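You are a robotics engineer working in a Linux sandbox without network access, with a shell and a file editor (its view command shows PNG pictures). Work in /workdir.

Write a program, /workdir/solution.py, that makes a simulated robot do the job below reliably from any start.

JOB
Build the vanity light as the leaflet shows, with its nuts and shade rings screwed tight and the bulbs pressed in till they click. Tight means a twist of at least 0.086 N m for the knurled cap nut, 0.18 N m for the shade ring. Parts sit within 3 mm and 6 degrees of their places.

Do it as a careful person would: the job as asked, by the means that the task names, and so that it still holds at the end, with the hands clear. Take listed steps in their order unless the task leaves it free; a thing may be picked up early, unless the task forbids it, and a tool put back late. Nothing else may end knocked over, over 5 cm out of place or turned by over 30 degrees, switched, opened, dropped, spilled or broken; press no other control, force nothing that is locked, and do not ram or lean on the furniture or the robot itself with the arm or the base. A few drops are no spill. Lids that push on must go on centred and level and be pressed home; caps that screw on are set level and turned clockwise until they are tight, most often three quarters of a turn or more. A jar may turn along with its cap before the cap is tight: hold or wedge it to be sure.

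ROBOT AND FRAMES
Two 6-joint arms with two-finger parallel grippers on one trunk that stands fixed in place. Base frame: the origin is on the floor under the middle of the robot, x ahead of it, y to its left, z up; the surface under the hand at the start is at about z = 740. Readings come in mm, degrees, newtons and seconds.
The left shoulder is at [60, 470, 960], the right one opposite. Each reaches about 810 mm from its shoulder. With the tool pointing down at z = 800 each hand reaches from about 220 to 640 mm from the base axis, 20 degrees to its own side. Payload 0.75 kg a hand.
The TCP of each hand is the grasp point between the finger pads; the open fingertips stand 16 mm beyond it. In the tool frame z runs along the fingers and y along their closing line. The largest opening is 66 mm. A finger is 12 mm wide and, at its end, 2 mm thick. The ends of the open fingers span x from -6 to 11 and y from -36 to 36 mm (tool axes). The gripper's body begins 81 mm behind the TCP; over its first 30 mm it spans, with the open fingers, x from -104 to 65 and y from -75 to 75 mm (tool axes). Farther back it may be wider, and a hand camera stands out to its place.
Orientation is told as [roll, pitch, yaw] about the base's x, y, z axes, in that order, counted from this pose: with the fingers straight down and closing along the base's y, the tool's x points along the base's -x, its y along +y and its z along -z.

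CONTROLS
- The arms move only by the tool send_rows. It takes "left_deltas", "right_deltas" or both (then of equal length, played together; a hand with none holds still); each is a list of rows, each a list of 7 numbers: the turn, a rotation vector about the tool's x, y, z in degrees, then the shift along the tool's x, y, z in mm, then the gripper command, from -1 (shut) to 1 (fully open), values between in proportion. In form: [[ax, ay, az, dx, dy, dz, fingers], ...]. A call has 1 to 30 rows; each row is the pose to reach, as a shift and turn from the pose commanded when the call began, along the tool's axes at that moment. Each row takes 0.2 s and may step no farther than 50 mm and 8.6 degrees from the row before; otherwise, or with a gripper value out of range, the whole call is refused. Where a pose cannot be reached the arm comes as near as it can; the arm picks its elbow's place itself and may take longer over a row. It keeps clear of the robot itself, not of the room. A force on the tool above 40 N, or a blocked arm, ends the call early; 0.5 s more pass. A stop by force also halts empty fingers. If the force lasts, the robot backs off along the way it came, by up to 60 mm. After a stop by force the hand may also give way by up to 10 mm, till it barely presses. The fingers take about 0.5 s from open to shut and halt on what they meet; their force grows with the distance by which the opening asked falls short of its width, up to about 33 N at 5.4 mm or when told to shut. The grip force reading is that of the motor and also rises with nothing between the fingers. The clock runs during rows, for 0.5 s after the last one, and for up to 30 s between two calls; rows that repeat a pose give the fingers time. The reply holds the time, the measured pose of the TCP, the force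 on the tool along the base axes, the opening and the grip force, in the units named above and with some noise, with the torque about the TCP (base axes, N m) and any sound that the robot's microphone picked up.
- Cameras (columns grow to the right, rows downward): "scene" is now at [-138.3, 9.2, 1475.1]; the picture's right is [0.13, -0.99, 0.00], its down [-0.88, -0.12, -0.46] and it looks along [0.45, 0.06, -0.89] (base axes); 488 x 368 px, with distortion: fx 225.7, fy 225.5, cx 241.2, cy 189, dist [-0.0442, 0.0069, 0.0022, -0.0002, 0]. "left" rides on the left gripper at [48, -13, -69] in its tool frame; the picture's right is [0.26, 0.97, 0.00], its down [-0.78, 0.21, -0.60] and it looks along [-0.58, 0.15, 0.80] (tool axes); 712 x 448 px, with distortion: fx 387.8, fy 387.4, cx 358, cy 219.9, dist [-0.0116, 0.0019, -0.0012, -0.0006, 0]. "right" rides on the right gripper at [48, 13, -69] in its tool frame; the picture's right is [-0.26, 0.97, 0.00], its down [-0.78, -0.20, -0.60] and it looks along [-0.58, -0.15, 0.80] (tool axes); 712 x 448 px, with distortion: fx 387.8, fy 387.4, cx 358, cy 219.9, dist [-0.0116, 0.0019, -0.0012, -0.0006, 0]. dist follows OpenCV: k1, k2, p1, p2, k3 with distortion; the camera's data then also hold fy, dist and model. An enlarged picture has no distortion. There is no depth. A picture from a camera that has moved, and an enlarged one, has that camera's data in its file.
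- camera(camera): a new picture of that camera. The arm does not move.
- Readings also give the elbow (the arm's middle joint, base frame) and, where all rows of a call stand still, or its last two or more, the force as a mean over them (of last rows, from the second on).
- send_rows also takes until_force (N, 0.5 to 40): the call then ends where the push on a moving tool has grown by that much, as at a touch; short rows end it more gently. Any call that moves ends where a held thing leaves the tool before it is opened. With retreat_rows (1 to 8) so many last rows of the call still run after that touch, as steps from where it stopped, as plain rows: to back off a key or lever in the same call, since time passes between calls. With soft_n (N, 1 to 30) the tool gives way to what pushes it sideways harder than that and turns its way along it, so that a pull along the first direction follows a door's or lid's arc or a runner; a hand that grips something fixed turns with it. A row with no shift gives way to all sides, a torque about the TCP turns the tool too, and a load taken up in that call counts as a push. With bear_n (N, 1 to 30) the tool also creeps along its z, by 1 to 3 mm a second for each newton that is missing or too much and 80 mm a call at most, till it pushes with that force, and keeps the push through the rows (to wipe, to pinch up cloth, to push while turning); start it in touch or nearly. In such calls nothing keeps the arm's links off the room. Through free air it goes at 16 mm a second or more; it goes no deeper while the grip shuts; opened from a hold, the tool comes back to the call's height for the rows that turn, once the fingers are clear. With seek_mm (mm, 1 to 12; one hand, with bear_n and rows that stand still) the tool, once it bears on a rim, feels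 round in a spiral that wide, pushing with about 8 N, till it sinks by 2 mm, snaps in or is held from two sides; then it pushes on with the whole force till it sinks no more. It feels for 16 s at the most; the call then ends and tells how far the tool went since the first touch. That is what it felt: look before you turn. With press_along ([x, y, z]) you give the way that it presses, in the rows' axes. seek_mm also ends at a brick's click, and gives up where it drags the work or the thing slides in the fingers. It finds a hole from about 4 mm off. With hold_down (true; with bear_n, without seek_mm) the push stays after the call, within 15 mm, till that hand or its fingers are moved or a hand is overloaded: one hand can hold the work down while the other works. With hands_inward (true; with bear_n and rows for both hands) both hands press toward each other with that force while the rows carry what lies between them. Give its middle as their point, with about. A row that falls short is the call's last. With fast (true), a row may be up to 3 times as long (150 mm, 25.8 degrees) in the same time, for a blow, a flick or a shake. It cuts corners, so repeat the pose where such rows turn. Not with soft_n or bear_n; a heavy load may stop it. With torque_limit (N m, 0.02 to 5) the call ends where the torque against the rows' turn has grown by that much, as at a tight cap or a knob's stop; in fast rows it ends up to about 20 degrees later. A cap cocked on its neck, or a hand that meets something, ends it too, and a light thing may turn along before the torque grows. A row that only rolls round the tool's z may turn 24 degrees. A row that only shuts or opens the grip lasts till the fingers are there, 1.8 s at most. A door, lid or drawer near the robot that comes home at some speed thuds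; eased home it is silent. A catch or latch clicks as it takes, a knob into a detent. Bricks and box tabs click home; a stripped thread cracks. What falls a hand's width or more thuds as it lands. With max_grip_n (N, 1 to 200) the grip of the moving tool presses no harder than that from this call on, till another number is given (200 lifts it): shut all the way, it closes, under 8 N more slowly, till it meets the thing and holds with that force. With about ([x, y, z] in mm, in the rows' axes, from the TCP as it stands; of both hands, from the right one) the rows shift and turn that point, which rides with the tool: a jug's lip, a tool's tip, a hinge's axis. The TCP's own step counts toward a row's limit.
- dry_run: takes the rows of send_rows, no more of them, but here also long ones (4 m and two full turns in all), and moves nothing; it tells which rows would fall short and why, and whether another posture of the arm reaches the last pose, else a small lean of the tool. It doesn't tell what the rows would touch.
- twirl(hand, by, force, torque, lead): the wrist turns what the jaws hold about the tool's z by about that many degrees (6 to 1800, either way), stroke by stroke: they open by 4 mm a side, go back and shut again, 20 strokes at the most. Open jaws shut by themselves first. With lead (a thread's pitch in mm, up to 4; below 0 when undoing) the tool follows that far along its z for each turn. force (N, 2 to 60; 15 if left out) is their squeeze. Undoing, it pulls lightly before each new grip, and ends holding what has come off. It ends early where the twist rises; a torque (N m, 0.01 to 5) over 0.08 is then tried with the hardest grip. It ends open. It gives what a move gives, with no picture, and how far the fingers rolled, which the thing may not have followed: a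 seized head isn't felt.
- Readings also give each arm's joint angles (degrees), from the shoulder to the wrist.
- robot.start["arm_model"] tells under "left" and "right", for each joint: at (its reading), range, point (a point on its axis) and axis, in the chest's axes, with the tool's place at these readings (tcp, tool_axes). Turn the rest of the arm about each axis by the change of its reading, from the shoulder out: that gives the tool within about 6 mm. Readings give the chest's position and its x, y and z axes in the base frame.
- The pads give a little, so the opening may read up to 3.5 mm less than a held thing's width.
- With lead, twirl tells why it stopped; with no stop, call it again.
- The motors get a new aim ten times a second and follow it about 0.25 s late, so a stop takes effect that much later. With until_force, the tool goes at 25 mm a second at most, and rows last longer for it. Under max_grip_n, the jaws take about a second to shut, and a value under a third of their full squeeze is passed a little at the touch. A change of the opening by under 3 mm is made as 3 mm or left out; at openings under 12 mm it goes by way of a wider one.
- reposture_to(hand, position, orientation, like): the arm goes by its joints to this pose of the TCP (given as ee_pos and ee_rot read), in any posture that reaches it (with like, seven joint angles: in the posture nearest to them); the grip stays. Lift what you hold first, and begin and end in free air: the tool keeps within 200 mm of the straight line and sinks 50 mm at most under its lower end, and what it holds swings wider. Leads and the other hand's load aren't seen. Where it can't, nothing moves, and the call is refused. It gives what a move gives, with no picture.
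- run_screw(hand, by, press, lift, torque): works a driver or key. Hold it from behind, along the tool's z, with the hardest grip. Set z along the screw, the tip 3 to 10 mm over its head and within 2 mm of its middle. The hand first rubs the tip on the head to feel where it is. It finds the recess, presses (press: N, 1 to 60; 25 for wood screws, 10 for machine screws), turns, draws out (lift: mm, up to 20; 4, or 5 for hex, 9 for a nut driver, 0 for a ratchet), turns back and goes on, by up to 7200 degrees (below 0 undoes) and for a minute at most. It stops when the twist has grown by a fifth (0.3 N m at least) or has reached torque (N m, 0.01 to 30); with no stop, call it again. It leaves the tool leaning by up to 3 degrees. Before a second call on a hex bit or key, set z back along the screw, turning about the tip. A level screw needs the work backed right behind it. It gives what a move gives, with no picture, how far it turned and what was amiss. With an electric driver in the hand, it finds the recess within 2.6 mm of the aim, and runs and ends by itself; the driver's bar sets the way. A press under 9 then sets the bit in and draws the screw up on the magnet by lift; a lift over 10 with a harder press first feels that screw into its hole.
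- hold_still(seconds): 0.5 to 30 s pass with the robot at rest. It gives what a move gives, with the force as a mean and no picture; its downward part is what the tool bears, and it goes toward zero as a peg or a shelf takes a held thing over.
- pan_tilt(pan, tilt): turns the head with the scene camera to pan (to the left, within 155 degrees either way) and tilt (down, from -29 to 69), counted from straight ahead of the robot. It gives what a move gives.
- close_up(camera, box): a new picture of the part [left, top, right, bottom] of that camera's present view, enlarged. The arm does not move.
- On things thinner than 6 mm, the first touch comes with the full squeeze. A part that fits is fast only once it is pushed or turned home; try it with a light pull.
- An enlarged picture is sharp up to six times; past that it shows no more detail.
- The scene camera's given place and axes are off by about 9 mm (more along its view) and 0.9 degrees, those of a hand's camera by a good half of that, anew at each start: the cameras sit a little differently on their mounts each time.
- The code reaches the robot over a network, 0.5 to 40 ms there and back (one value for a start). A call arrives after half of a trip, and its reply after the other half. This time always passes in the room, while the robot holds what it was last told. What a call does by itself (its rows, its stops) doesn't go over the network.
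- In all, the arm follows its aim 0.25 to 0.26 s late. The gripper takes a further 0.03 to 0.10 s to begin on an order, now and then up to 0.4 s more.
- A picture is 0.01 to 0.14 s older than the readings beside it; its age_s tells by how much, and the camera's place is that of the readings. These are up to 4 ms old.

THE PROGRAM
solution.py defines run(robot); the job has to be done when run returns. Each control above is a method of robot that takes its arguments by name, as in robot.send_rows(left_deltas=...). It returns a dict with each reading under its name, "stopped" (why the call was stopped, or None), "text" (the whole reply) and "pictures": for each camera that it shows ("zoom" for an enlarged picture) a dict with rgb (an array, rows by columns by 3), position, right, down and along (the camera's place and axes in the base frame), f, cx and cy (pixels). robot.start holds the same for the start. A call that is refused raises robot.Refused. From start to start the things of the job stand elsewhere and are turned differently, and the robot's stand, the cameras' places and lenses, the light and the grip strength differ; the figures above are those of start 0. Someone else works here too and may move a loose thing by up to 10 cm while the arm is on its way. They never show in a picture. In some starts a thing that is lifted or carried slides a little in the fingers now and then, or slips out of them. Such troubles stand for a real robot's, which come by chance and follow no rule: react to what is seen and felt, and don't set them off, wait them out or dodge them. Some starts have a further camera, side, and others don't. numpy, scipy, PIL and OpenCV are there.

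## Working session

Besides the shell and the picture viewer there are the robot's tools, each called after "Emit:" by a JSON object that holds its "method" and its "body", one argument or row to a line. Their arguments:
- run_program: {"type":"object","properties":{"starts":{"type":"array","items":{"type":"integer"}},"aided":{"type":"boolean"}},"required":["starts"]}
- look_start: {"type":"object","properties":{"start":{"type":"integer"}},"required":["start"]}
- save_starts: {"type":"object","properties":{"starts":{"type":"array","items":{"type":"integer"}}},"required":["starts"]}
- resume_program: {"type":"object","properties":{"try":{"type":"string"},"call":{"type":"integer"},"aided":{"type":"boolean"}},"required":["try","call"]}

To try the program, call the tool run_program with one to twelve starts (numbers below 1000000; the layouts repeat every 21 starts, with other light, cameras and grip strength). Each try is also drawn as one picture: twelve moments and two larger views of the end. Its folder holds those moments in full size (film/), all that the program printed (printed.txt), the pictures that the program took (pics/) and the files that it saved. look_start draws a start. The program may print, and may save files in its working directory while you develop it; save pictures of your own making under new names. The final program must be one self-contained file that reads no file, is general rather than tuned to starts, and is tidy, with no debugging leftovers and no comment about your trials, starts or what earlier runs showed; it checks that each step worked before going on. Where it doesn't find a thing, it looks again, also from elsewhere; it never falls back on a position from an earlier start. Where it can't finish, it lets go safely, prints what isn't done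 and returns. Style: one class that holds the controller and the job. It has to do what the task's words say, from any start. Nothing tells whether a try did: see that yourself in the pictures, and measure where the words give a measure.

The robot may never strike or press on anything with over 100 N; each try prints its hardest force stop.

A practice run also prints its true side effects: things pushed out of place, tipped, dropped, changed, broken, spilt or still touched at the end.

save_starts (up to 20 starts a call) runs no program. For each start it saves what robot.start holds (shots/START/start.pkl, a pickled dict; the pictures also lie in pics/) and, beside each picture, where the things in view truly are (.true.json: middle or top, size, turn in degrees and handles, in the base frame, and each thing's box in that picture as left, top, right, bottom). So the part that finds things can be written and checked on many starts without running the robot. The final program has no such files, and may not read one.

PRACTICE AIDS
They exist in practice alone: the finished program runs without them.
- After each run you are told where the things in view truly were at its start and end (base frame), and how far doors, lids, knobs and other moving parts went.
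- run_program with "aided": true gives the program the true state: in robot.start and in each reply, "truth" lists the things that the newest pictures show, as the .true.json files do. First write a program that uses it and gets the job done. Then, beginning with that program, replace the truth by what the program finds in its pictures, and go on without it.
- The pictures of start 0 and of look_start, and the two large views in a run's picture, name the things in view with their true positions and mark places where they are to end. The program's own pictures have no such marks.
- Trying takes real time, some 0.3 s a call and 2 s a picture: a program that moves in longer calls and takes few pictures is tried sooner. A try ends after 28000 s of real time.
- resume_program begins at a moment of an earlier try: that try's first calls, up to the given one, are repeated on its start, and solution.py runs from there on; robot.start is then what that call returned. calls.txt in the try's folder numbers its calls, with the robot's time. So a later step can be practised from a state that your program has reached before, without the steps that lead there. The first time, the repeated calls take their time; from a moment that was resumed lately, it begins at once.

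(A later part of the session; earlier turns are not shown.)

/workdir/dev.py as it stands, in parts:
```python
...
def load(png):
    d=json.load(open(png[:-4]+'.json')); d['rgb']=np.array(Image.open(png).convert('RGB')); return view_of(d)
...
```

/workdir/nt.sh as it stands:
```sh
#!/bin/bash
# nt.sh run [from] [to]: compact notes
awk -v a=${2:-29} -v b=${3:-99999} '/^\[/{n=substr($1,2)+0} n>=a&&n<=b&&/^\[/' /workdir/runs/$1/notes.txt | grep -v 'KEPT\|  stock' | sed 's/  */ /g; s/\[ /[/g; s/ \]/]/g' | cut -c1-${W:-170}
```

```bash
cd /workdir && W=150 ./nt.sh 018_start6 | grep -v -E 'settle|hidden' | awk '/PICK gasket/{p=1} p' | grep -v 'shut\|calib' | head -230
```

```text
[172 175.0] PICK gasket left cost 0.5 grip 2 [618.98 394.69 757.33] lean 10 d 534 q456 [-4. 52. 1.] to 140.0
[174 176.6] drift 0.66
[174 176.6] part 0.77 0.77 n191 [0.55 -0.1 0.42] axis [-0. -0. 1.] z 757.7
[174 176.6] TRUE [623.0, 405.0, 759.0] tilt 0 ft [757.0, 761.0] est-true [-3.5 -10.4 0.7]
[176 179.2] gap 49.7 high -0.8
[177 181.8] DELIVER gasket cost 0.2 0.0 lean 10 d 486 q456 [-2. 52. -5.]
[179 183.6] drift 0.82
[181 184.6] drift 0.76
[183 185.6] drift 0.69
[183 185.6] load 0.65 n251 [2.18 -0.39 2.85 -1.81 3.74 -0.3] at [9.68 -0.39 15.98] gap 23.6
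[183 185.6] TRUE [494.0, 246.0, 858.0] tilt 3 ft [854.0, 862.0] est-true [-7.8 -7.3 1.9]
[185 188.0] lower to 79.5: 82.2 [-0.24 -0.74] [-0.1, -0.8, 11.9]
[190 192.8] drift 0.65
[190 192.8] seat 0.38 0.38 n122 [0.09 -0.12 72.17] tilt 1.1 want 55.5
[190 192.8] TRUE [494.0, 199.0, 823.0] tilt 25 ft [810.0, 836.0] est-true [-7.6 -6.8 -16.5]
[190 192.8] PICK gasket left cost 1.3 grip 4 [619.07 314.48 756.32] lean 20 d 515 q456 [-1. 37. -9.] to -140.0
[192 194.4] drift 0.45
[192 194.4] part 0.82 0.82 n196 [-1.6 0.73 1.01] axis [-0. 0. 1.] z 757.3
[192 194.4] TRUE [623.0, 325.0, 759.0] tilt 0 ft [757.0, 761.0] est-true [-5.5 -9.8 0.3]
[194 197.0] gap 49.7 high 0.2
[195 199.0] STOPPED send_rows stopped in row 6 (left hand): the held thing left the tool; the commanded pose is now the measured one
[195 199.0] HITCH a move was stopped: stopped in row 6 (left hand): the held thing left the tool; the commanded pose is now the measured one
[195 199.0] DELIVER gasket cost 0.8 -140.0 lean 20 d 534 q456 [-1. 48. -8.]
[198 201.9] drift 0.93
[200 202.9] drift 0.85
[202 204.0] drift 0.89
[202 204.0] load 0.70 n247 [0.35 -0.29 1.88 -0.87 0.64 -3.43] at [8.18 -0.29 16.06] gap 23.8
[202 204.0] TRUE [495.0, 60.0, 858.0] tilt 2 ft [854.0, 861.0] est-true [-10.7 -7.1 0.6]
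[204 206.1] lower to 79.5: 81.8 [0.76 -139.74] [2.2, -1.3, 5.9]
[209 211.0] drift 0.88
[211 212.0] drift 0.83
[213 213.0] drift 0.83
[213 213.0] seat 0.30 0.36 n78 [0.34 0.4 58.73] tilt 1.3 want 55.5
[213 213.0] TRUE [495.0, 60.0, 823.0] tilt 29 ft [804.0, 842.0] est-true [-11.3 -7.6 -16.5]
[213 213.0] PICK gasket left cost 1.9 grip 4 [616.39 235.25 757.27] lean 20 d 538 q456 [-2. 41. -5.] to 140.0
[215 214.7] drift 0.64
[215 214.7] part 0.82 0.82 n194 [-0.6 0.13 0.73] axis [-0. 0. 1.] z 758.0
[215 214.7] TRUE [623.0, 245.0, 759.0] tilt 0 ft [757.0, 761.0] est-true [-7.2 -9.6 1.]
[217 217.5] gap 49.5 high -0.3
[218 220.0] DELIVER gasket cost 1.3 140.0 lean 20 d 400 q456 [15. 34. -47.]
[220 221.8] drift 0.63
[220 221.8] load 0.68 n249 [0.61 -0.46 0.4 -0.2 1.36 1.51] at [7.33 -0.46 14.52] gap 23.6
[220 221.8] TRUE [465.0, 307.0, 860.0] tilt 2 ft [857.0, 864.0] est-true [-6.4 -8.3 2.2]
[222 224.2] lower to 79.5: 82.6 [1.15 139.65] [2.2, -0.8, 8.6]
[227 229.0] drift 0.64
[227 229.0] seat 0.35 0.43 n75 [-0.61 0.8 58.82] tilt 3.6 want 55.5
[227 229.0] TRUE [495.0, 340.0, 823.0] tilt 31 ft [805.0, 842.0] est-true [-6.4 -8.2 -16.5]
[227 229.0] PICK ring left cost 11.5 grip 5 [598.86 140.14 749.2] lean 28 d 538 q456 [-21. 35. -147.] to [508.06 477.]
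[229 231.8] drift 1.99
[231 232.8] drift 1.78
[233 233.8] drift 1.76
[233 233.8] part 0.80 0.80 n235 [-1.87 -0.64 1.23] axis [0.02 -0.02 1.] z 750.4
[233 233.8] TRUE [606.0, 150.0, 759.0] tilt 0 ft [749.0, 769.0] est-true [-8.8 -10.7 1.2]
[235 236.6] gap 44.6 high -0.8
[236 237.9] DELIVER ring cost 9.5 [507.97 476.96] lean 28 d 535 q456 [-17. 84. -30.]
[238 240.4] drift 1.05
[240 241.4] drift 0.83
[242 242.4] drift 0.88
[242 242.4] load 0.76 n318 [0.57 -0.46 0.6 0.76 4.03 0.36] at [-0.94 -0.44 22.35] gap 44.6
[242 242.4] TRUE [511.0, 484.0, 782.0] tilt 1 ft [771.0, 793.0] est-true [-3.1 -9.1 1.1]
[243 243.9] put down [1.06 0.31 1.08 -0.07 -0.22 0.11]
[245 246.1] PICK ring right cost 22.2 grip 20 [587.45 22.81 748.69] lean 48 d 569 q456 [41. 20. -51.] to [371.3 75.75]
[249 251.7] drift 1.05
[251 252.8] drift 1.02
[253 253.8] drift 1.00
[253 253.8] part 0.68 0.68 n187 [3.17 7.95 -1.84] axis [0.01 -0.01 1.] z 746.9
[253 253.8] TRUE [673.0, 71.0, 759.0] tilt 0 ft [749.0, 769.0] est-true [-82.3 -40.4 -2.3]
[255 256.7] gap 43.6 high 2.5
[256 258.0] DELIVER ring cost 10.6 [371.3 75.75] lean 35 d 529 q456 [-35. 33. 64.]
[258 260.6] drift 0.59
[258 260.6] load 0.72 n278 [0.66 0.07 0.8 -0.25 0.08 0.28] at [15.08 0.07 25.78] gap 43.6
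[258 260.6] TRUE [673.0, 71.0, 759.0] tilt 0 ft [749.0, 769.0] est-true [-303.5 7.1 31.]
[259 261.9] put down [1.05 0.27 -0.67 0.2 -0.06 -0.01]
[261 264.1] PICK ring left cost 31.7 grip 22 [672.07 56.71 741.97] lean 54 d 578 q456 [45. 16. -59.] to [533.51 559.86]
[264 270.5] drift 1.21
[266 271.5] drift 0.84
[268 272.6] drift 0.88
[268 272.6] part 0.83 0.83 n220 [-12.83 2.5 6.87] axis [-0. 0. 1.] z 748.8
[268 272.6] TRUE [673.0, 71.0, 759.0] tilt 0 ft [749.0, 769.0] est-true [-13.8 -11.8 -0.4]
[270 275.5] gap 44.3 high -0.2
[271 276.8] DELIVER ring cost 10.6 [533.51 559.86] lean 35 d 516 q456 [31. 73. -130.]
[273 279.9] drift 2.42
[275 281.0] drift 2.59
[277 282.0] drift 2.42
[277 282.0] load 0.82 n286 [-0.97 -0.36 -0.33 0.06 0.12 -0.07] at [11.63 -0.41 22.6] gap 44.3
[277 282.0] TRUE [532.0, 572.0, 791.0] tilt 19 ft [773.0, 808.0] est-true [0.3 -11.5 -0.9]
[278 283.2] put down [0.01 -1.68 -1.71 -0.04 -0.21 0.07]
[280 285.4] PICK shade left cost 1.4 grip 0 [367.23 664.69 750.36] lean 14 d 341 q456 [19. 37. -13.] to 0.0
[282 287.6] drift 0.52
[282 287.6] part 0.78 0.78 n151 [-3.21 -0.66 -1.42] axis [-0. 0.06 1.] z 748.9
[282 287.6] TRUE [362.0, 671.0, 766.0] tilt 4 ft [745.0, 787.0] est-true [2. -6. -0.2]
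[284 290.0] gap 3.8 high 0.5
[285 291.4] DELIVER shade cost 0.8 0.0 lean 18 d 480 q456 [18. 57. 2.]
[287 294.5] drift 1.04
[289 295.6] drift 1.01
[291 296.6] drift 1.00
[291 296.6] load 0.75 n148 [0.09 -3.9 0.66 2.21 -0.26 0.07] at [4.92 43.31 57.29] gap 3.4
[291 296.6] TRUE [540.0, 191.0, 868.0] tilt 2 ft [849.0, 888.0] est-true [-9.9 -11.5 1.9]
[296 301.2] lower to 74.0: 76.5 [-1.11 -1.74] [-2.0, -1.9, 8.6]
[297 302.1] lower to 64.0: 63.7 [-1.06 -1.12] [0.2, -1.7, 2.3]
[298 303.0] lower to 58.5: 61.2 [-0.54 -2.34] [-3.5, -0.9, 6.7]
[301 305.3] drift 0.91
[303 306.3] drift 0.98
[305 307.3] drift 0.94
[305 307.3] seat 0.82 0.87 n105 [-0.3 0.01 61.17] tilt 0.6 want 59.5
[305 307.3] TRUE [495.0, 200.0, 826.0] tilt 0 ft [809.0, 843.0] est-true [-9.4 -10.7 -0.6]
[305 307.3] PICK shade left cost 1.5 grip 0 [647.94 524.43 749.69] lean 18 d 529 q456 [16. 54. 12.] to 140.0
[307 309.7] drift 0.55
[307 309.7] part 0.80 0.80 n154 [-2.54 -3.85 -1.84] axis [-0.01 -0. 1.] z 747.9
[307 309.7] TRUE [646.0, 535.0, 766.0] tilt 0 ft [749.0, 783.0] est-true [-0.7 -14.5 -1.3]
[309 311.9] gap 2.3 high 0.5
[310 313.2] DELIVER shade cost 0.9 140.0 lean 18 d 410 q456 [20. 49. 0.]
[312 315.0] drift 0.74
[314 316.1] drift 0.74
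[316 317.1] drift 0.74
[316 317.1] load 0.69 n149 [-1.62 -3.93 -1.06 1.65 0.94 0.11] at [2.76 43.08 55.26] gap 2.3
[316 317.1] TRUE [526.0, 370.0, 873.0] tilt 2 ft [853.0, 894.0] est-true [-5.7 -11.5 2.2]
[318 319.3] lower to 74.0: 79.3 [-0.24 139.25] [-5.9, 0.0, 12.7]
[319 320.4] HITCH the shade did not go onto its post
[319 320.4] DELIVER shade cost 1.0 140.0 lean 20 d 403 q456 [23. 46. -2.]
[321 321.9] drift 0.79
[323 322.9] drift 0.84
[325 323.9] drift 0.81
[325 323.9] load 0.70 n149 [0.32 0.45 -0.14 -0.56 0.5 0.13] at [3.08 43.53 55.12] gap 2.3
[325 323.9] TRUE [529.0, 372.0, 873.0] tilt 1 ft [855.0, 891.0] est-true [-5.9 -11.3 1.3]
[327 326.4] lower to 74.0: 77.6 [-0.81 138.94] [-4.2, -1.6, 7.7]
[328 331.9] STOPPED send_rows stopped in row 3 (left hand): it sank and bears again, or is held from two sides; the commanded pose is now the measured
[328 331.9] > send_rows the left tool went since the first touch: [0.3, -1.9, -17.8]
[328 331.9] sought 59.4 [-0.94 -2.66]
[331 334.2] drift 0.79
[333 335.2] drift 0.79
[335 336.2] drift 0.78
[335 336.2] seat 0.83 0.89 n102 [0.02 -1. 61.05] tilt 0.5 want 59.5
[335 336.2] TRUE [495.0, 339.0, 826.0] tilt 0 ft [809.0, 843.0] est-true [-5.9 -9.4 -0.6]
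[335 336.2] PICK shade right cost 2.9 grip 1 [600.99 -159.33 752.68] lean 20 d 528 q456 [-17. 48. -29.] to -140.0
[340 341.3] drift 1.25
[342 342.4] drift 0.95
[344 343.4] drift 0.97
[344 343.4] part 0.87 0.87 n157 [12. 5.87 -5.99] axis [-0.01 -0. 1.] z 746.7
[344 343.4] TRUE [619.0, -150.0, 766.0] tilt 0 ft [749.0, 783.0] est-true [-6.1 -3.5 -2.4]
[346 345.8] gap 3.4 high 0.3
[347 347.1] DELIVER shade cost 2.0 -140.0 lean 18 d 547 q456 [2. 52. -87.]
[349 348.9] drift 1.84
[351 349.9] drift 1.85
[353 350.9] drift 1.94
[353 350.9] load 0.66 n155 [-1.8 2.53 1.33 -1.12 0.36 0.05] at [3.13 -44.47 57.52] gap 3.4
[353 350.9] TRUE [483.0, 8.0, 872.0] tilt 2 ft [853.0, 892.0] est-true [-6.3 -4.4 -3.6]
[356 354.3] lower to 74.0: 75.7 [-0.33 -139.46] [-7.2, -8.6, 2.1]
[357 355.2] lower to 64.0: 69.1 [-0.28 -136.5] [2.2, 4.3, 5.5]
[358 359.0] STOPPED send_rows stopped in row 3 (right hand): it sank and bears again, or is held from two sides; the commanded pose is now the measure
[358 359.0] > send_rows the right tool went since the first touch: [0.1, 0.7, -14.1]
[358 359.0] sought 56.3 [-0.38 4.23]
[361 361.2] drift 1.95
[363 362.2] drift 2.02
[365 363.3] drift 2.02
[365 363.3] seat 0.79 0.93 n86 [0.03 2.38 57.74] tilt 1.2 want 59.5
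[365 363.3] TRUE [493.0, 59.0, 826.0] tilt 0 ft [809.0, 843.0] est-true [-7.8 -9.3 -0.6]
[365 363.3] PICK ring left cost 0.1 grip 0 [508.81 475.83 749.] lean 0 d 455 q456 [-3. 49. -1.] to 140.0
[370 368.9] drift 0.55
[370 368.9] part 0.67 0.67 n228 [0.67 -0.61 1.07] axis [0.01 -0.02 1.] z 750.1
[370 368.9] TRUE [512.0, 486.0, 759.0] tilt 0 ft [749.0, 769.0] est-true [-2.4 -10.9 0.9]
[372 371.6] gap 44.8 high -1.0
[373 373.0] DELIVER ring cost 0.0 140.0 lean 0 d 465 q456 [-3. 59. 0.]
[375 375.2] load 0.72 n338 [0.06 -0.45 0.4 1.06 -0.55 0.02] at [3.74 -0.47 23.36] gap 44.8
[375 375.2] TRUE [497.0, 295.0, 866.0] tilt 1 ft [855.0, 876.0] est-true [-6.1 -10. 1.4]
[377 377.6] lower to 74.0: 73.7 [0.5 139.97] [0.8, -1.3, 3.4]
[378 378.5] lower to 70.0: 72.7 [0.3 140.06] [-1.6, 1.1, 14.4]
[381 380.7] drift 0.43
[381 380.7] seat 0.76 0.76 n210 [-0.46 0.01 73.24] tilt 0.2 want 71.0
[381 380.7] TRUE [494.0, 340.0, 830.0] tilt 0 ft [820.0, 840.0] est-true [-4.6 -10.2 -0.2]
[383 383.4] drift 2.48
[385 384.4] drift 2.54
[387 385.5] drift 2.52
[387 385.5] POST ring 140.0 left lean 0 d 462 q456 [-2. 59. -165.]
[390 392.5] stroke total 304 twist 0.010 44.3 [-0.44 141.96 76.47] [-0.5, 1.0, -2.9]
[393 400.7] stroke total 607 twist 0.030 43.9 [-2.24 141.56 76.] [-3.1, 0.6, -4.9]
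[396 408.8] stroke total 911 twist 0.040 43.9 [-1.69 142.21 75.52] [2.7, -0.6, -1.0]
[399 416.3] STOPPED send_rows stopped in row 9 (left hand): the torque grew by the amount asked; the commanded pose is now the measured one
[399 416.3] stroke total 1092 twist -0.312 43.7 [0.57 141.84 75.6] [3.1, -0.7, 2.1]
[401 417.9] tighten 0.481 43.6 lag 3.3
[402 418.6] tighten 0.619 43.6 lag 4.1
[405 422.7] prove twist 0.730 lag 4.3 tips [0.84 141.77 76.8]
[406 423.5] prove twist 0.449 lag 3.1 tips [-0.93 143.39 77.21]
[407 424.2] prove twist 0.597 lag 3.7 tips [-0.09 145.46 77.24]
[408 425.2] prove twist -0.007 lag 1.4 tips [0.14 148.62 77.3]
[409 426.0] prove twist 0.264 lag 2.6 tips [0.59 151.18 77.52]
[410 428.3] STOPPED send_rows stopped in row 1 (left hand): the held thing left the tool; the commanded pose is now the measured one
[410 428.3] prove twist 0.012 lag 0.0 tips [2.76 160.04 78.63]
[411 428.8] STOPPED send_rows stopped in row 1 (left hand): the held thing left the tool; the commanded pose is now the measured one
[411 428.8] prove twist -0.027 lag 0.0 tips [2.49 160. 78.64]
[412 429.5] prove twist 0.045 lag 0.4 tips [2.25 160.19 78.74]
[415 432.1] drift 1.30
[417 433.2] drift 1.56
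[419 434.2] drift 1.62
[419 434.2] seat 0.79 0.79 n169 [0.39 -0.53 67.24] tilt 0.4 want 64.0
[419 434.2] TRUE [508.0, 337.0, 823.0] tilt 0 ft [813.0, 833.0] est-true [-4.2 -9.3 -0.2]
[419 434.2] PICK ring left cost 0.1 grip 0 [532.48 556.94 749.] lean 0 d 486 q456 [-3. 54. -1.] to 0.0
[422 436.8] part 0.73 0.73 n231 [0.72 1.18 2.19] axis [-0. 0.02 1.] z 751.2
[422 436.8] TRUE [534.0, 568.0, 759.0] tilt 0 ft [749.0, 769.0] est-true [-0.8 -9.7 2.]
[424 439.4] gap 43.6 high -0.3
[425 440.8] DELIVER ring cost 0.1 0.0 lean 0 d 531 q456 [-3. 69. -3.]
[427 443.3] drift 0.66
[427 443.3] load 0.72 n326 [-0.84 0.09 0.22 -1.29 -0.06 -0.06] at [2.92 0.07 23.94] gap 43.6
[427 443.3] TRUE [506.0, 243.0, 863.0] tilt 1 ft [853.0, 874.0] est-true [-7.2 -9.3 2.7]
[430 446.2] lower to 74.0: 73.9 [-1.45 -0.47] [2.7, -1.7, 10.9]
[431 447.2] lower to 70.0: 73.8 [-1.25 -0.46] [0.9, -0.9, 16.0]
[434 449.4] drift 0.83
[436 450.4] drift 0.66
[436 450.4] seat 0.74 0.74 n206 [-0.7 0.22 74.] tilt 0.1 want 71.0
[436 450.4] TRUE [503.0, 197.0, 830.0] tilt 0 ft [820.0, 840.0] est-true [-7.2 -9.6 -0.2]
[438 453.1] drift 2.14
[440 454.1] drift 2.14
[442 455.1] drift 2.31
[442 455.1] POST ring 0.0 left lean 0 d 527 q456 [-2. 68. -165.]
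[445 461.4] stroke total 304 twist 0.031 44.6 [-0.84 1.47 75.78] [0.8, -0.5, -1.6]
[448 469.5] stroke total 607 twist 0.011 44.6 [-0.57 1.23 76.49] [3.2, -2.5, -0.3]
[451 477.8] stroke total 911 twist 0.090 44.5 [-0.37 1.01 76.28] [-3.4, 1.1, -3.6]
[454 485.5] STOPPED send_rows stopped in row 11 (left hand): the torque grew by the amount asked; the commanded pose is now the measured one
[454 485.5] stroke total 1125 twist -0.310 42.8 [-1.52 8.02 75.8] [-5.5, 8.1, 3.9]
[456 487.2] tighten 0.128 40.3 lag 2.8
[461 493.3] drift 2.08
[463 494.3] drift 2.41
[465 495.4] drift 2.36
[465 495.4] POST ring 0.0 left lean 0 d 527 q456 [-2. 67. -165.]
[470 500.6] STOPPED send_rows stopped in row 2 (left hand): the torque grew by the amount asked; the commanded pose is now the measured one
[470 500.6] stroke total 1185 twist -0.112 44.3 [2.06 -1.58 67.62] [2.7, -1.1, -0.2]
[472 502.2] tighten 0.577 43.7 lag 4.0
[473 502.9] tighten 0.320 43.2 lag 2.8
[476 505.4] drift 2.07
[478 506.4] drift 2.21
```

```bash
cd /workdir && W=160 ./nt.sh 018_start6 478 | grep -v -E 'settle|hidden|drift' | grep -v 'shut\|calib' | head -230
```

```text
[480 507.4] seat 0.79 0.79 n185 [-0.28 0.13 67.79] tilt 0.3 want 64.0
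[480 507.4] TRUE [503.0, 197.0, 823.0] tilt 0 ft [813.0, 833.0] est-true [-7. -10.5 -0.2]
[480 507.4] PICK ring left cost 1.9 grip 4 [371.99 74.7 749.] lean 20 d 451 q456 [22. 35. -68.] to -140.0
[485 511.9] part 0.82 0.82 n230 [-4.24 -3.24 2.92] axis [-0. -0. 1.] z 751.9
[485 511.9] TRUE [503.0, 197.0, 823.0] tilt 0 ft [813.0, 833.0] est-true [-135.3 -125.6 -61.3]
[487 514.6] gap 44.5 high 0.8
[488 515.9] DELIVER ring cost 0.9 -140.0 lean 20 d 536 q456 [-3. 48. -4.]
[494 519.9] load 0.83 n323 [-0.91 -0.13 0.65 -0.01 -0.42 0.01] at [7.26 -0.09 24.16] gap 44.5
[494 519.9] TRUE [503.0, 197.0, 823.0] tilt 0 ft [813.0, 833.0] est-true [-14.4 -59.1 42.4]
[498 524.0] lower to 74.0: 76.4 [0.66 -141.89] [1.2, -2.3, 4.7]
[499 524.9] lower to 70.0: 74.9 [0.97 -141.64] [-4.8, 2.6, 9.0]
[506 529.2] seat 0.73 0.73 n197 [-0.93 0.85 73.19] tilt 0.2 want 71.0
[506 529.2] TRUE [503.0, 197.0, 823.0] tilt 0 ft [813.0, 833.0] est-true [-15.4 -149.5 6.8]
[512 534.0] POST ring -140.0 left lean 5 d 589 q456 [-3. 78. -165.]
[518 542.3] stroke total 305 twist 0.057 44.1 [-2.86 -138.96 78.12] [-8.0, 7.3, 0.2]
[521 551.3] stroke total 608 twist 0.025 44.1 [-2.16 -138.92 76.13] [12.9, -12.0, 3.7]
[524 559.5] stroke total 912 twist 0.080 43.9 [-1.83 -138.9 78.64] [8.8, -7.0, 1.1]
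[527 568.3] STOPPED send_rows stopped in row 11 (left hand): the torque grew by the amount asked; the commanded pose is now the measured one
[527 568.3] stroke total 1117 twist -0.376 44.3 [-0.74 -134.77 78.72] [-6.0, 9.4, 2.3]
[529 570.2] tighten 0.522 43.6 lag 6.8
[530 571.0] tighten 0.635 43.9 lag 7.1
[537 575.2] seat 0.75 0.75 n161 [0.26 -0.49 67.62] tilt 0.1 want 64.0
[537 575.2] TRUE [504.0, 196.0, 823.0] tilt 0 ft [813.0, 833.0] est-true [-15.4 -148.7 -0.2]
[537 575.2] PICK bulb left cost 5.1 grip 3 [510.74 750.4 749.39] lean 46 d 528 q456 [47. 71. 54.] to -140.0
[544 581.5] part 0.78 0.81 n119 [0.32 -1.23 1.44] axis [0.28 -0.93 0.24] z 750.8
[544 581.5] TRUE [517.0, 725.0, 759.0] tilt 76 ft [721.0, 797.0] est-true [4.4 -10.3 0.7]
[546 584.5] gap 43.2 high -0.6
[547 585.8] DELIVER bulb cost 1.6 -140.0 lean 30 d 510 q456 [-2. 36. -5.]
[553 591.7] load 0.83 n217 [1.12 -0.2 1.63 0.4 0.09 -0.23] at [30.24 -0.17 53.58] gap 43.2
[553 591.7] TRUE [434.0, 119.0, 891.0] tilt 0 ft [853.0, 928.0] est-true [-10.2 -7.2 0.1]
[556 594.8] lower to 74.0: 74.0 [-0.21 -140.23] [-4.7, 3.2, 1.5]
[557 595.7] lower to 70.0: 70.7 [-0.21 -140.82] [0.1, -0.7, 4.7]
[564 600.0] seat 0.77 0.82 n113 [-0.75 0.16 69.99] tilt 2.0 want 71.0
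[564 600.0] TRUE [499.0, 56.0, 856.0] tilt 0 ft [818.0, 893.0] est-true [-11.1 -8.7 1.]
[570 603.4] POST bulb -140.0 left lean 9 d 589 q456 [-2. 81. -0.]
[572 605.5] press 3 [1.41 -0.44 -0.41 -0.16 -0.26 -0.1] [1.1, -0.5, 6.9]
[573 606.6] press 7 [1.55 -2.81 -0.91 -0.79 -0.91 -0.27] [10.2, -9.0, 15.5]
[574 607.5] press 11 [2.04 -3.24 -1.31 -1. -1.14 -0.09] [9.4, -10.0, 18.0]
[575 608.5] > send_rows heard: snap
[575 608.5] press 15 [1.87 -2.54 -1.82 -1. -1. -0.01] [6.5, -6.6, 19.0]
[576 609.6] press 19 [1.87 -2.48 -1.92 -1.35 -1.22 0.03] [4.9, -4.3, 20.9]
[579 612.2] seat 0.69 0.81 n77 [-3.25 -1.5 68.28] tilt 4.0 want 68.2
[579 612.2] TRUE [500.0, 56.0, 854.0] tilt 0 ft [817.0, 892.0] est-true [-12. -8.8 0.2]
[579 612.2] PICK bulb left cost 5.8 grip 4 [414.08 503.13 759.83] lean 40 d 518 q456 [-19. 91. -24.] to 0.0
[585 617.1] part 0.68 0.71 n122 [0.5 0.64 -0.74] axis [0.69 0.68 0.25] z 759.1
[585 617.1] TRUE [441.0, 537.0, 768.0] tilt 76 ft [729.0, 807.0] est-true [-0.8 -8.2 0.4]
[587 620.2] gap 43.0 high -3.2
[588 621.3] DELIVER bulb cost 3.4 0.0 lean 37 d 442 q456 [42. 39. -84.]
[590 624.5] load 0.70 n209 [0.65 -0.02 -0.42 0.1 0.65 -0.09] at [36.38 -0.14 46.35] gap 43.0
[590 624.5] TRUE [441.0, 130.0, 894.0] tilt 1 ft [856.0, 931.0] est-true [-10. -8.1 0.6]
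[592 627.1] lower to 74.0: 75.3 [0.76 -0.73] [0.6, -0.4, 3.0]
[593 628.1] lower to 70.0: 70.5 [-0.09 0.09] [1.1, -1.0, 5.1]
[596 630.3] seat 0.67 0.73 n114 [-1.22 -0.37 70.25] tilt 1.0 want 71.0
[596 630.3] TRUE [504.0, 196.0, 856.0] tilt 0 ft [818.0, 893.0] est-true [-8.4 -9.1 1.]
[598 632.2] POST bulb 0.0 left lean 0 d 543 q456 [-2. 78. -0.]
[602 635.7] press 3 [1.24 -0.59 -1.48 -0.06 -0.12 -0.29] [3.0, -2.4, 6.8]
[603 636.6] press 7 [2.4 -1.54 -1.99 -0.28 -0.46 -0.31] [6.5, -4.1, 14.9]
[604 637.6] press 11 [3.18 -2.29 -2.39 -0.55 -0.88 -0.34] [9.3, -5.4, 17.2]
[605 638.5] > send_rows heard: snap
[605 638.5] press 15 [2.79 -2.11 -2.88 -0.63 -1.18 -0.36] [6.5, -3.5, 20.4]
[606 639.6] press 19 [2.79 -2.14 -3.07 -0.91 -1.6 -0.39] [3.2, -2.3, 22.3]
[613 644.1] seat 0.67 0.97 n54 [-0.01 0.01 68.97] tilt 0.1 want 68.2
[613 644.1] TRUE [504.0, 196.0, 854.0] tilt 0 ft [817.0, 892.0] est-true [-7.8 -9.4 0.2]
[613 644.1] PICK bulb left cost 7.8 grip 6 [344.01 464.39 759.37] lean 36 d 451 q456 [-15. 79. 36.] to 140.0
[619 648.3] part 0.74 0.80 n116 [1.69 0.1 1.02] axis [0.94 -0.28 0.22] z 760.4
[619 648.3] TRUE [504.0, 196.0, 854.0] tilt 0 ft [817.0, 892.0] est-true [-123.6 258.3 -85.4]
[621 651.2] gap 43.2 high 0.5
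[622 652.5] DELIVER bulb cost 5.8 140.0 lean 51 d 513 q456 [-48. 89. 122.]
[628 656.8] load 0.83 n190 [-0.1 -0.3 1.01 0.25 -1.56 -0.28] at [44.41 -0.23 42.71] gap 43.2
[628 656.8] TRUE [504.0, 196.0, 854.0] tilt 0 ft [817.0, 892.0] est-true [-62.1 195.3 39.8]
[633 661.8] lower to 74.0: 79.1 [-0.57 138.85] [-9.8, 0.5, 8.6]
[634 662.9] HITCH the bulb did not go onto its post
[634 662.9] DELIVER bulb cost 5.5 140.0 lean 50 d 512 q456 [-47. 88. 122.]
[640 666.6] load 0.83 n191 [-0.34 0.01 0.41 0.01 -0.54 0.] at [44.07 -0.21 43.12] gap 43.2
[640 666.6] TRUE [504.0, 196.0, 854.0] tilt 0 ft [817.0, 892.0] est-true [-60.7 196.8 38.1]
[644 670.7] lower to 74.0: 78.7 [-0.53 138.59] [-16.0, 0.6, 8.3]
[645 675.4] STOPPED send_rows stopped in row 3 (left hand): it sank and bears again, or is held from two sides; the commanded pose is now the measured one
[645 675.4] > send_rows the left tool went since the first touch: [-0.8, 0.4, -8.3]
[645 675.4] sought 70.5 [-1.06 -1.59]
[652 679.7] seat 0.63 0.72 n101 [0.14 -1.34 69.55] tilt 0.5 want 71.0
[652 679.7] TRUE [504.0, 196.0, 854.0] tilt 0 ft [817.0, 892.0] est-true [-0.1 131.1 3.]
[655 682.6] POST bulb 140.0 left lean 0 d 492 q456 [-3. 71. 0.]
[659 686.1] press 3 [0.58 -0.2 -0.81 -0.18 -0.06 0.03] [0.3, 0.5, 6.8]
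[660 687.0] press 7 [3.06 -1.65 -1.79 -0.27 -0.98 -0.11] [8.0, -1.9, 15.7]
[661 688.0] > send_rows heard: snap
[661 688.0] press 11 [2.77 -1.35 -2.29 -0.3 -1.07 -0.13] [4.7, -2.0, 18.9]
[662 688.9] press 15 [2.78 -1.39 -2.47 -0.33 -1.48 -0.25] [2.1, -1.9, 22.4]
[663 690.0] press 19 [2.84 -1.3 -2.63 -0.74 -1.46 -0.07] [0.7, 0.0, 25.5]
[666 692.4] seat 0.66 0.86 n65 [-0.03 -0.03 69.12] tilt 0.2 want 68.2
[666 692.4] TRUE [505.0, 196.0, 854.0] tilt 0 ft [817.0, 892.0] est-true [-0.7 130.6 0.2]
[666 692.4] real seconds 1525
```

```bash
cd /workdir && cat rp.py lg.py tr.py sub.py && python3 - <<'E'
import pickle
s,log=pickle.load(open('runs/018_start6/log.pkl','rb'))
for n,k,r,st in log[176:184]:
    print(n,[k for k in r], r['text'][:300] if n=='camera' else '', {c:{a:b for a,b in p.items()} for c,p in r['pictures'].items()} if n=='camera' else '')
    if n=='camera': break
E
```

```text
"""dev: replay of logged runs with lib.py"""
import pickle,json,glob,os,sys,time
from lib import *
from PIL import Image
np.set_printoptions(precision=2,suppress=True,linewidth=200)
D6=np.array([1,1,1,57.3,57.3,57.3])
def fill(r): return {**r,'pictures':{c:{**p,'rgb':np.array(Image.open(p['file']).convert('RGB'))} for c,p in r['pictures'].items()}}
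class Replay:
    class Refused(Exception): pass
    def __init__(self,run):
        self.run=run; s,self.log=pickle.load(open(f'/workdir/runs/{run}/log.pkl','rb')); self.n=0
        files=sorted(glob.glob(f'/workdir/runs/{run}/pics/*.png'),key=lambda f:int(os.path.basename(f).split('_')[0]))
        for c,p in s['pictures'].items(): p['file']=[f for f in files if f.endswith(f'_{c}.png')][0]
        files=[f for f in files if f not in [p['file'] for p in s['pictures'].values()]]
        self.start=fill(s)
        for l in self.log:
            for c,p in l[2]['pictures'].items():
                while not files[0].endswith(f'_{c}.png'): files.pop(0)
                p['file']=files.pop(0)
    def __getattr__(self,name):
        def call(**k):
            n,kk,r,st=self.log[self.n]; self.n+=1
            assert n==name,(self.n,n,name)
            return fill(r)
        return call
def views(run):
    """job and all views of a run, by call number"""
    R=Replay(run); job=VanityLight(R); V={}
    for i,(n,k,r,st) in enumerate(R.log):
        if 'time_s' in r: job.take_readings(r)
        if n in('camera','close_up') and k['camera'] in('left','right'):
            R.n=i; arm=job.arms[k['camera']=='right']; V[i+1]=job.snap(arm,k.get('box')); V[i+1].zoom=n=='close_up'; V[i+1].n=i+1
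    T={}
    for r in [R.start]+[l[2] for l in R.log]:
        for t in r.get('truth',[]): T[(t['name'],tuple(np.round(np.array(t['centre'])/4)))]=t
    return job,V,list(T.values())
def fixture_of(truth):
    g=np.mean([t['centre'] for t in truth if 'gasket' in t['name']],0); return pose([g[0]-130,g[1]-125,749])
def draw(view,solids,screens=(),scale=1,col=(0,255,0),img=None,spacing=4):
    if img is None: img=cv2.resize(view.rgb,None,fx=scale,fy=scale,interpolation=cv2.INTER_CUBIC)
    if solids:
        e=edges_of(view,solids,list(screens)+getattr(view,'screens',[]),spacing)
        for u in e.uv:
            p=np.round((u+0.5)*scale-0.5).astype(int); cv2.circle(img,tuple(map(int,p)),1 if scale>1.5 else 0,col,-1)
    return img
def crop(view,img,X,size,scale=1):
    u=((project(view,np.array(X,float))+.5)*scale).astype(int); p=np.pad(img,((size,size),(size,size),(0,0))); u=np.clip(u,0,np.array(img.shape[1::-1]))
    return p[u[1]+size//2:u[1]+size//2+size,u[0]+size//2:u[0]+size//2+size]
def save(img,name='/workdir/m1.png'): Image.fromarray(img).save(name)
def grid(imgs,cols):
    h=max(i.shape[0] for i in imgs);w=max(i.shape[1] for i in imgs);rows=(len(imgs)+cols-1)//cols
    M=np.zeros((rows*h,cols*w,3),np.uint8)
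    for k,i in enumerate(imgs): M[k//cols*h:k//cols*h+i.shape[0],k%cols*w:k%cols*w+i.shape[1]]=i
    return M
def state(run,n,cls=None):
    """the job as it was after call n, with a robot that replays the log from there"""
    R=Replay(run); R.n=n; cls=cls or VanityLight; job=cls.__new__(cls); vars(job).update(pickle.load(open(f'/workdir/runs/{run}/state_{n}.pkl','rb'))); job.robot=R; job.reply=R.log[n-1][2]; job.note=print
    return job
def view_at(job,n):
    """the view of call n (1-based)"""
    R=job.robot
    for l in R.log[:n]:
        if 'time_s' in l[2]: last=l[2]
    job.take_readings(last); R.n=n-1; k=R.log[n-1][1]; return job.snap(job.arms[k['camera']=='right'],k.get('box'))
"""lg.py run from to [arm]: log listing"""
import pickle,sys,numpy as np
np.set_printoptions(precision=2,suppress=True,linewidth=220)
s,log=pickle.load(open(f'runs/{sys.argv[1]}/log.pkl','rb')); a=sys.argv[4] if len(sys.argv)>4 else 'left'
base=int(open(f'runs/{sys.argv[1]}/notes.txt').readline().split()[0][1:]) if 'RESUME=' in open(f'runs/{sys.argv[1]}/solution.py').read() else 0
for i,(n,k,r,st) in enumerate(log,1+base):
    if int(sys.argv[2])<=i<=int(sys.argv[3]) and 'time_s' in r:
        rows=k.get(a+'_deltas'); q=np.delete(r[a+'_joint angles'],2)
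        print(i,r['time_s'],len(rows) if rows else n,np.array(rows[-1]).round(1) if rows else '',r[a+'_ee_pos'],r[a+'_ee_rot'],'q',q,'g',r[a+'_finger_gap'],r[a+'_grasp_force'],'F',r[a+'_force'],r[a+'_ft_torque'],(r['stopped'] or '')[:12])
"""tr.py run from to name x y: truth track of the thing nearest (x,y), with the tool's roll"""
import pickle,sys,numpy as np
s,log=pickle.load(open(f'runs/{sys.argv[1]}/log.pkl','rb')); p=np.array(list(map(float,sys.argv[5:7]))); out=[]
base=int(open(f'runs/{sys.argv[1]}/notes.txt').readline().split()[0][1:]) if 'RESUME=' in open(f'runs/{sys.argv[1]}/solution.py').read() else 0
for i,(n,k,r,st) in enumerate(log,1+base):
    L=[t for t in r.get('truth',[]) if sys.argv[4] in t['name']]
    if int(sys.argv[2])<=i<=int(sys.argv[3]) and L:
        t=min(L,key=lambda t:np.linalg.norm(p-t['centre'][:2])); out.append('%d: %s y%.0f t%d|%s'%(i,','.join('%.0f'%v for v in t['centre']),t['yaw'],t['tilt'],r.get('left_ee_rot',[0,0,''])[2]))
print('  '.join(out))
def sub(f,a,b):
    f='/workdir/src/'+f+'.py' if '.' not in f else f
    s=open(f).read(); assert s.count(a)==1,(f,s.count(a),a); open(f,'w').write(s.replace(a,b))
send_rows ['stopped', 'text', 'time_s', 'left_ee_pos', 'left_ee_rot', 'left_force', 'left_ft_torque', 'left_finger_gap', 'left_grasp_force', 'left_joint angles', 'left_elbow', 'right_ee_pos', 'right_ee_rot', 'right_force', 'right_ft_torque', 'right_finger_gap', 'right_grasp_force', 'right_joint angles', 'right_elbow', "left joints allow a turn about the tool's z of", 'chest position', 'chest axes', 'head pan, tilt', 'truth', 'pictures']  
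send_rows ['stopped', 'text', 'time_s', 'left_ee_pos', 'left_ee_rot', 'left_force', 'left_ft_torque', 'left_finger_gap', 'left_grasp_force', 'left_joint angles', 'left_elbow', 'right_ee_pos', 'right_ee_rot', 'right_force', 'right_ft_torque', 'right_finger_gap', 'right_grasp_force', 'right_joint angles', 'right_elbow', "left joints allow a turn about the tool's z of", 'chest position', 'chest axes', 'head pan, tilt', 'truth', 'pictures']  
camera ['stopped', 'text', 'taken', 'truth', 'pictures'] taken {'left': {'position': array([440.5, 261.5, 935.9]), 'right': array([ 0.1747,  0.9797, -0.0983]), 'down': array([ 0.6923, -0.0512,  0.7197]), 'along': array([ 0.7001, -0.1938, -0.6872]), 'f': 387.8, 'cx': 358.0, 'cy': 219.9, 'fy': 387.4, 'dist': array([-0.0116,  0.0019, -0.0012, -0.0006,  0.    ]), 'model': 'radial', 'age_s': 0.099}}
```

```bash
cd /workdir && W=140 ./nt.sh 018_start1 | grep -v -E 'settle|hidden|drift' | grep -v 'calib' | awk '/POST nut/{p=1} p' | cut -c1-130 | head -150
```

```text
[133 133.1] POST nut 70.0 left lean 0 d 470 q456 [2. 59. -165.]
[135 135.8] shut 16.8 [1.32 71.9 47.66] [2.3, -0.6, 0.3]
[136 139.0] stroke total 305 twist -0.000 16.8 [0.48 71.92 47.26] [1.9, 0.7, -0.6]
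[138 144.0] shut 17.2 [1.25 71.47 47.68] [-0.4, 0.9, 0.2]
[139 149.3] stroke total 609 twist 0.029 17.2 [0.48 71.82 47.26] [2.0, -0.1, 0.2]
[141 154.3] shut 17.2 [1.49 71.26 47.9] [3.1, -1.7, 0.6]
[142 157.5] stroke total 912 twist 0.049 16.8 [0.93 71.82 47.48] [3.2, -0.2, -0.1]
[144 162.3] shut 16.6 [2.38 70.85 48.35] [-1.7, 0.8, -0.2]
[145 165.5] stroke total 1215 twist -0.000 16.8 [1.99 72.22 47.71] [0.1, 0.4, -0.1]
[147 170.5] shut 17.0 [2.63 70.21 47.98] [-1.5, -0.1, -0.3]
[148 174.6] stroke total 1519 twist 0.028 16.8 [1.59 72. 47.62] [-1.0, 1.4, 0.7]
[150 179.2] shut 17.2 [2.09 70.66 48.04] [-0.9, 0.4, -0.6]
[151 182.4] stroke total 1823 twist 0.059 17.2 [1.37 71.91 47.81] [-0.7, 1.9, -0.1]
[153 187.3] shut 16.8 [2.74 69.9 48.] [-0.1, -1.0, -0.6]
[154 190.5] stroke total 2127 twist -0.010 16.6 [1.29 71.89 47.72] [-1.9, 1.8, 0.4]
[156 195.6] shut 16.8 [3.22 69.68 48.23] [-0.6, -1.2, 0.0]
[157 198.2] STOPPED send_rows stopped in row 5 (left hand): the held thing left the tool; the commanded pose is now the measured o
[157 198.2] stroke total 2239 twist -0.010 0.0 [-6.84 65.76 47.2] [-0.1, -0.7, 4.2]
[167 206.7] POST nut 70.0 left lean 0 d 472 q456 [2. 59. -165.]
[169 209.5] shut 17.0 [1.4 72.16 43.52] [1.7, -0.9, 0.3]
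[170 212.2] STOPPED send_rows stopped in row 7 (left hand): the torque grew by the amount asked; the commanded pose is now the mea
[170 212.2] stroke total 2363 twist 0.043 5.7 [-10.56 68.12 43.04] [-9.1, 2.6, 5.4]
[180 220.5] POST nut 70.0 left lean 0 d 473 q456 [2. 59. -165.]
[182 223.3] shut 16.6 [1.65 72.13 43.24] [-0.8, 1.3, 0.0]
[183 224.3] STOPPED send_rows stopped in row 3 (left hand): the torque grew by the amount asked; the commanded pose is now the mea
[183 224.3] stroke total 2423 twist -0.060 17.0 [1.88 71.95 43.44] [4.1, -2.6, 0.7]
[185 226.1] tighten 0.210 16.2 lag 1.7
[186 226.9] tighten 0.190 16.6 lag 1.5
[193 231.5] seat 0.83 0.84 n58 [0.23 -1.05 41.57] tilt 0.6 want 38.0
[193 231.5] TRUE [447.0, 220.0, 796.0] tilt 0 ft [787.0, 806.0] est-true [7.1 -8. 1.]
[193 231.5] PICK nut right cost 6.6 grip 8 [442.8 -210.05 749.31] lean 35 d 526 q456 [-24. 80. 135.] to -70.0
[202 239.3] part 0.76 0.76 n56 [-1.82 2.54 -1.09] axis [-0. 0.01 1.] z 748.2
[202 239.3] TRUE [438.0, -202.0, 759.0] tilt 0 ft [749.0, 768.0] est-true [3. -5.4 -0.8]
[204 241.6] gap 16.0 high -1.4
[205 242.9] DELIVER nut cost 5.7 -70.0 lean 35 d 561 q456 [-22. 40. 43.]
[209 246.6] load 0.87 n43 [-0.13 0.12 1.4 -0.59 1.76 0.39] at [4.21 0.11 20.86] gap 16.0
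[209 246.6] TRUE [448.0, 80.0, 837.0] tilt 1 ft [827.0, 847.0] est-true [6.7 -6.4 0.6]
[211 248.9] lower to 42.0: 43.9 [-0.76 -68.95] [-8.4, -16.1, 4.0]
[214 251.1] seat 0.87 0.87 n56 [-0.27 0.01 43.51] tilt 0.6 want 43.0
[214 251.1] TRUE [446.0, 79.0, 801.0] tilt 0 ft [792.0, 811.0] est-true [4.9 -7. 1.]
[221 258.6] POST nut -70.0 left lean 0 d 560 q456 [2. 75. -165.]
[223 261.2] shut 16.6 [1.91 -69.44 48.88] [2.2, -1.5, 0.4]
[224 264.3] stroke total 305 twist 0.010 16.6 [1.31 -67.75 48.05] [-2.2, 3.6, 0.1]
[226 269.4] shut 17.2 [1.9 -69.13 48.17] [-7.3, 6.8, -1.1]
[227 273.4] stroke total 608 twist -0.021 16.8 [1.11 -67.85 47.85] [0.9, -0.4, 0.5]
[229 278.4] shut 17.2 [2.35 -69.76 48.5] [-0.6, 1.7, 0.1]
[230 281.6] stroke total 912 twist 0.009 16.8 [1.85 -67.97 47.77] [-1.5, 2.2, 1.1]
[232 286.4] shut 17.2 [1.71 -68.68 48.64] [1.7, -1.8, -1.1]
[233 289.6] stroke total 1216 twist -0.000 17.2 [1.13 -67.93 48.13] [-2.1, 3.4, -0.4]
[235 294.9] shut 17.0 [1.7 -68.9 49.85] [-2.7, 3.2, 1.0]
[236 298.0] stroke total 1520 twist 0.020 16.6 [1.71 -68.05 49.45] [1.1, -1.1, -0.2]
[238 303.1] shut 16.8 [1.87 -69.02 50.86] [4.5, -4.6, 0.0]
[239 306.2] stroke total 1823 twist 0.020 16.8 [1.37 -68.03 50.43] [-1.3, 0.2, -0.5]
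[247 315.0] POST nut -70.0 left lean 0 d 560 q456 [2. 75. -165.]
[249 317.6] shut 17.2 [1.3 -67.68 43.4] [3.8, -2.9, -0.3]
[250 321.2] stroke total 2128 twist 0.070 17.2 [0.52 -67.65 43.1] [-0.3, 1.3, -0.5]
[252 326.1] shut 17.0 [1.67 -68.23 43.64] [-4.1, 5.2, -0.4]
[253 328.2] STOPPED send_rows stopped in row 6 (left hand): the torque grew by the amount asked; the commanded pose is now the mea
[253 328.2] stroke total 2253 twist -0.068 13.7 [-6.64 -68.75 41.73] [2.1, -2.4, 5.0]
[263 336.6] POST nut -70.0 left lean 0 d 561 q456 [2. 75. -165.]
[265 339.2] shut 17.2 [1.67 -68.36 43.56] [-2.0, 3.4, 0.5]
[266 341.6] STOPPED send_rows stopped in row 6 (left hand): the torque grew by the amount asked; the commanded pose is now the mea
[266 341.6] stroke total 2358 twist 0.009 4.4 [-11.3 -73.34 42.69] [1.3, -1.8, 2.7]
[276 349.6] POST nut -70.0 left lean 0 d 561 q456 [2. 75. -165.]
[278 352.4] shut 17.0 [1.88 -68.48 42.67] [-6.0, 5.2, -0.2]
[279 354.7] STOPPED send_rows stopped in row 6 (left hand): the torque grew by the amount asked; the commanded pose is now the mea
[279 354.7] stroke total 2471 twist 0.032 0.4 [-10.66 -72.8 42.71] [-2.8, -0.4, 2.5]
[289 362.9] POST nut -70.0 left lean 0 d 563 q456 [2. 75. -165.]
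[291 365.8] shut 17.2 [1.08 -68.07 42.75] [3.3, -3.0, -0.3]
[292 368.1] STOPPED send_rows stopped in row 7 (left hand): the torque grew by the amount asked; the commanded pose is now the mea
[292 368.1] stroke total 2600 twist 0.021 0.0 [-9.16 -70.16 43.] [-2.5, 1.9, 0.3]
[302 376.6] POST nut -70.0 left lean 0 d 562 q456 [2. 75. -165.]
[304 379.2] shut 17.0 [-0.94 -70.37 43.73] [-6.2, 4.8, -0.2]
[305 382.1] STOPPED send_rows stopped in row 6 (left hand): the held thing left the tool; the commanded pose is now the measured o
[305 382.1] stroke total 2736 twist -0.040 0.0 [2.87 -75.64 45.17] [6.8, -6.9, 1.2]
[315 390.6] fixture not seen 0.38 n349
[315 390.6] POST nut -70.0 left lean 0 d 562 q456 [2. 75. -165.]
[320 396.0] shut 0.0 [2.32 -72.65 47.6] [-1.4, -0.3, -1.4]
[328 401.6] fixture not seen 0.26 n297
[328 401.6] POST nut -70.0 left lean 0 d 562 q456 [2. 75. -165.]
[333 406.9] shut 0.0 [1.77 -71.69 47.95] [-5.9, 5.2, -1.6]
[341 412.5] fixture not seen 0.28 n306
[341 412.5] POST nut -70.0 left lean 0 d 562 q456 [2. 75. -165.]
[346 417.7] shut 0.0 [1.61 -72.2 47.94] [-4.7, 4.9, -0.9]
[348 420.4] HITCH the nut does not get tight
[348 420.4] Traceback (most recent call last):
[348 420.4] real seconds 919
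```

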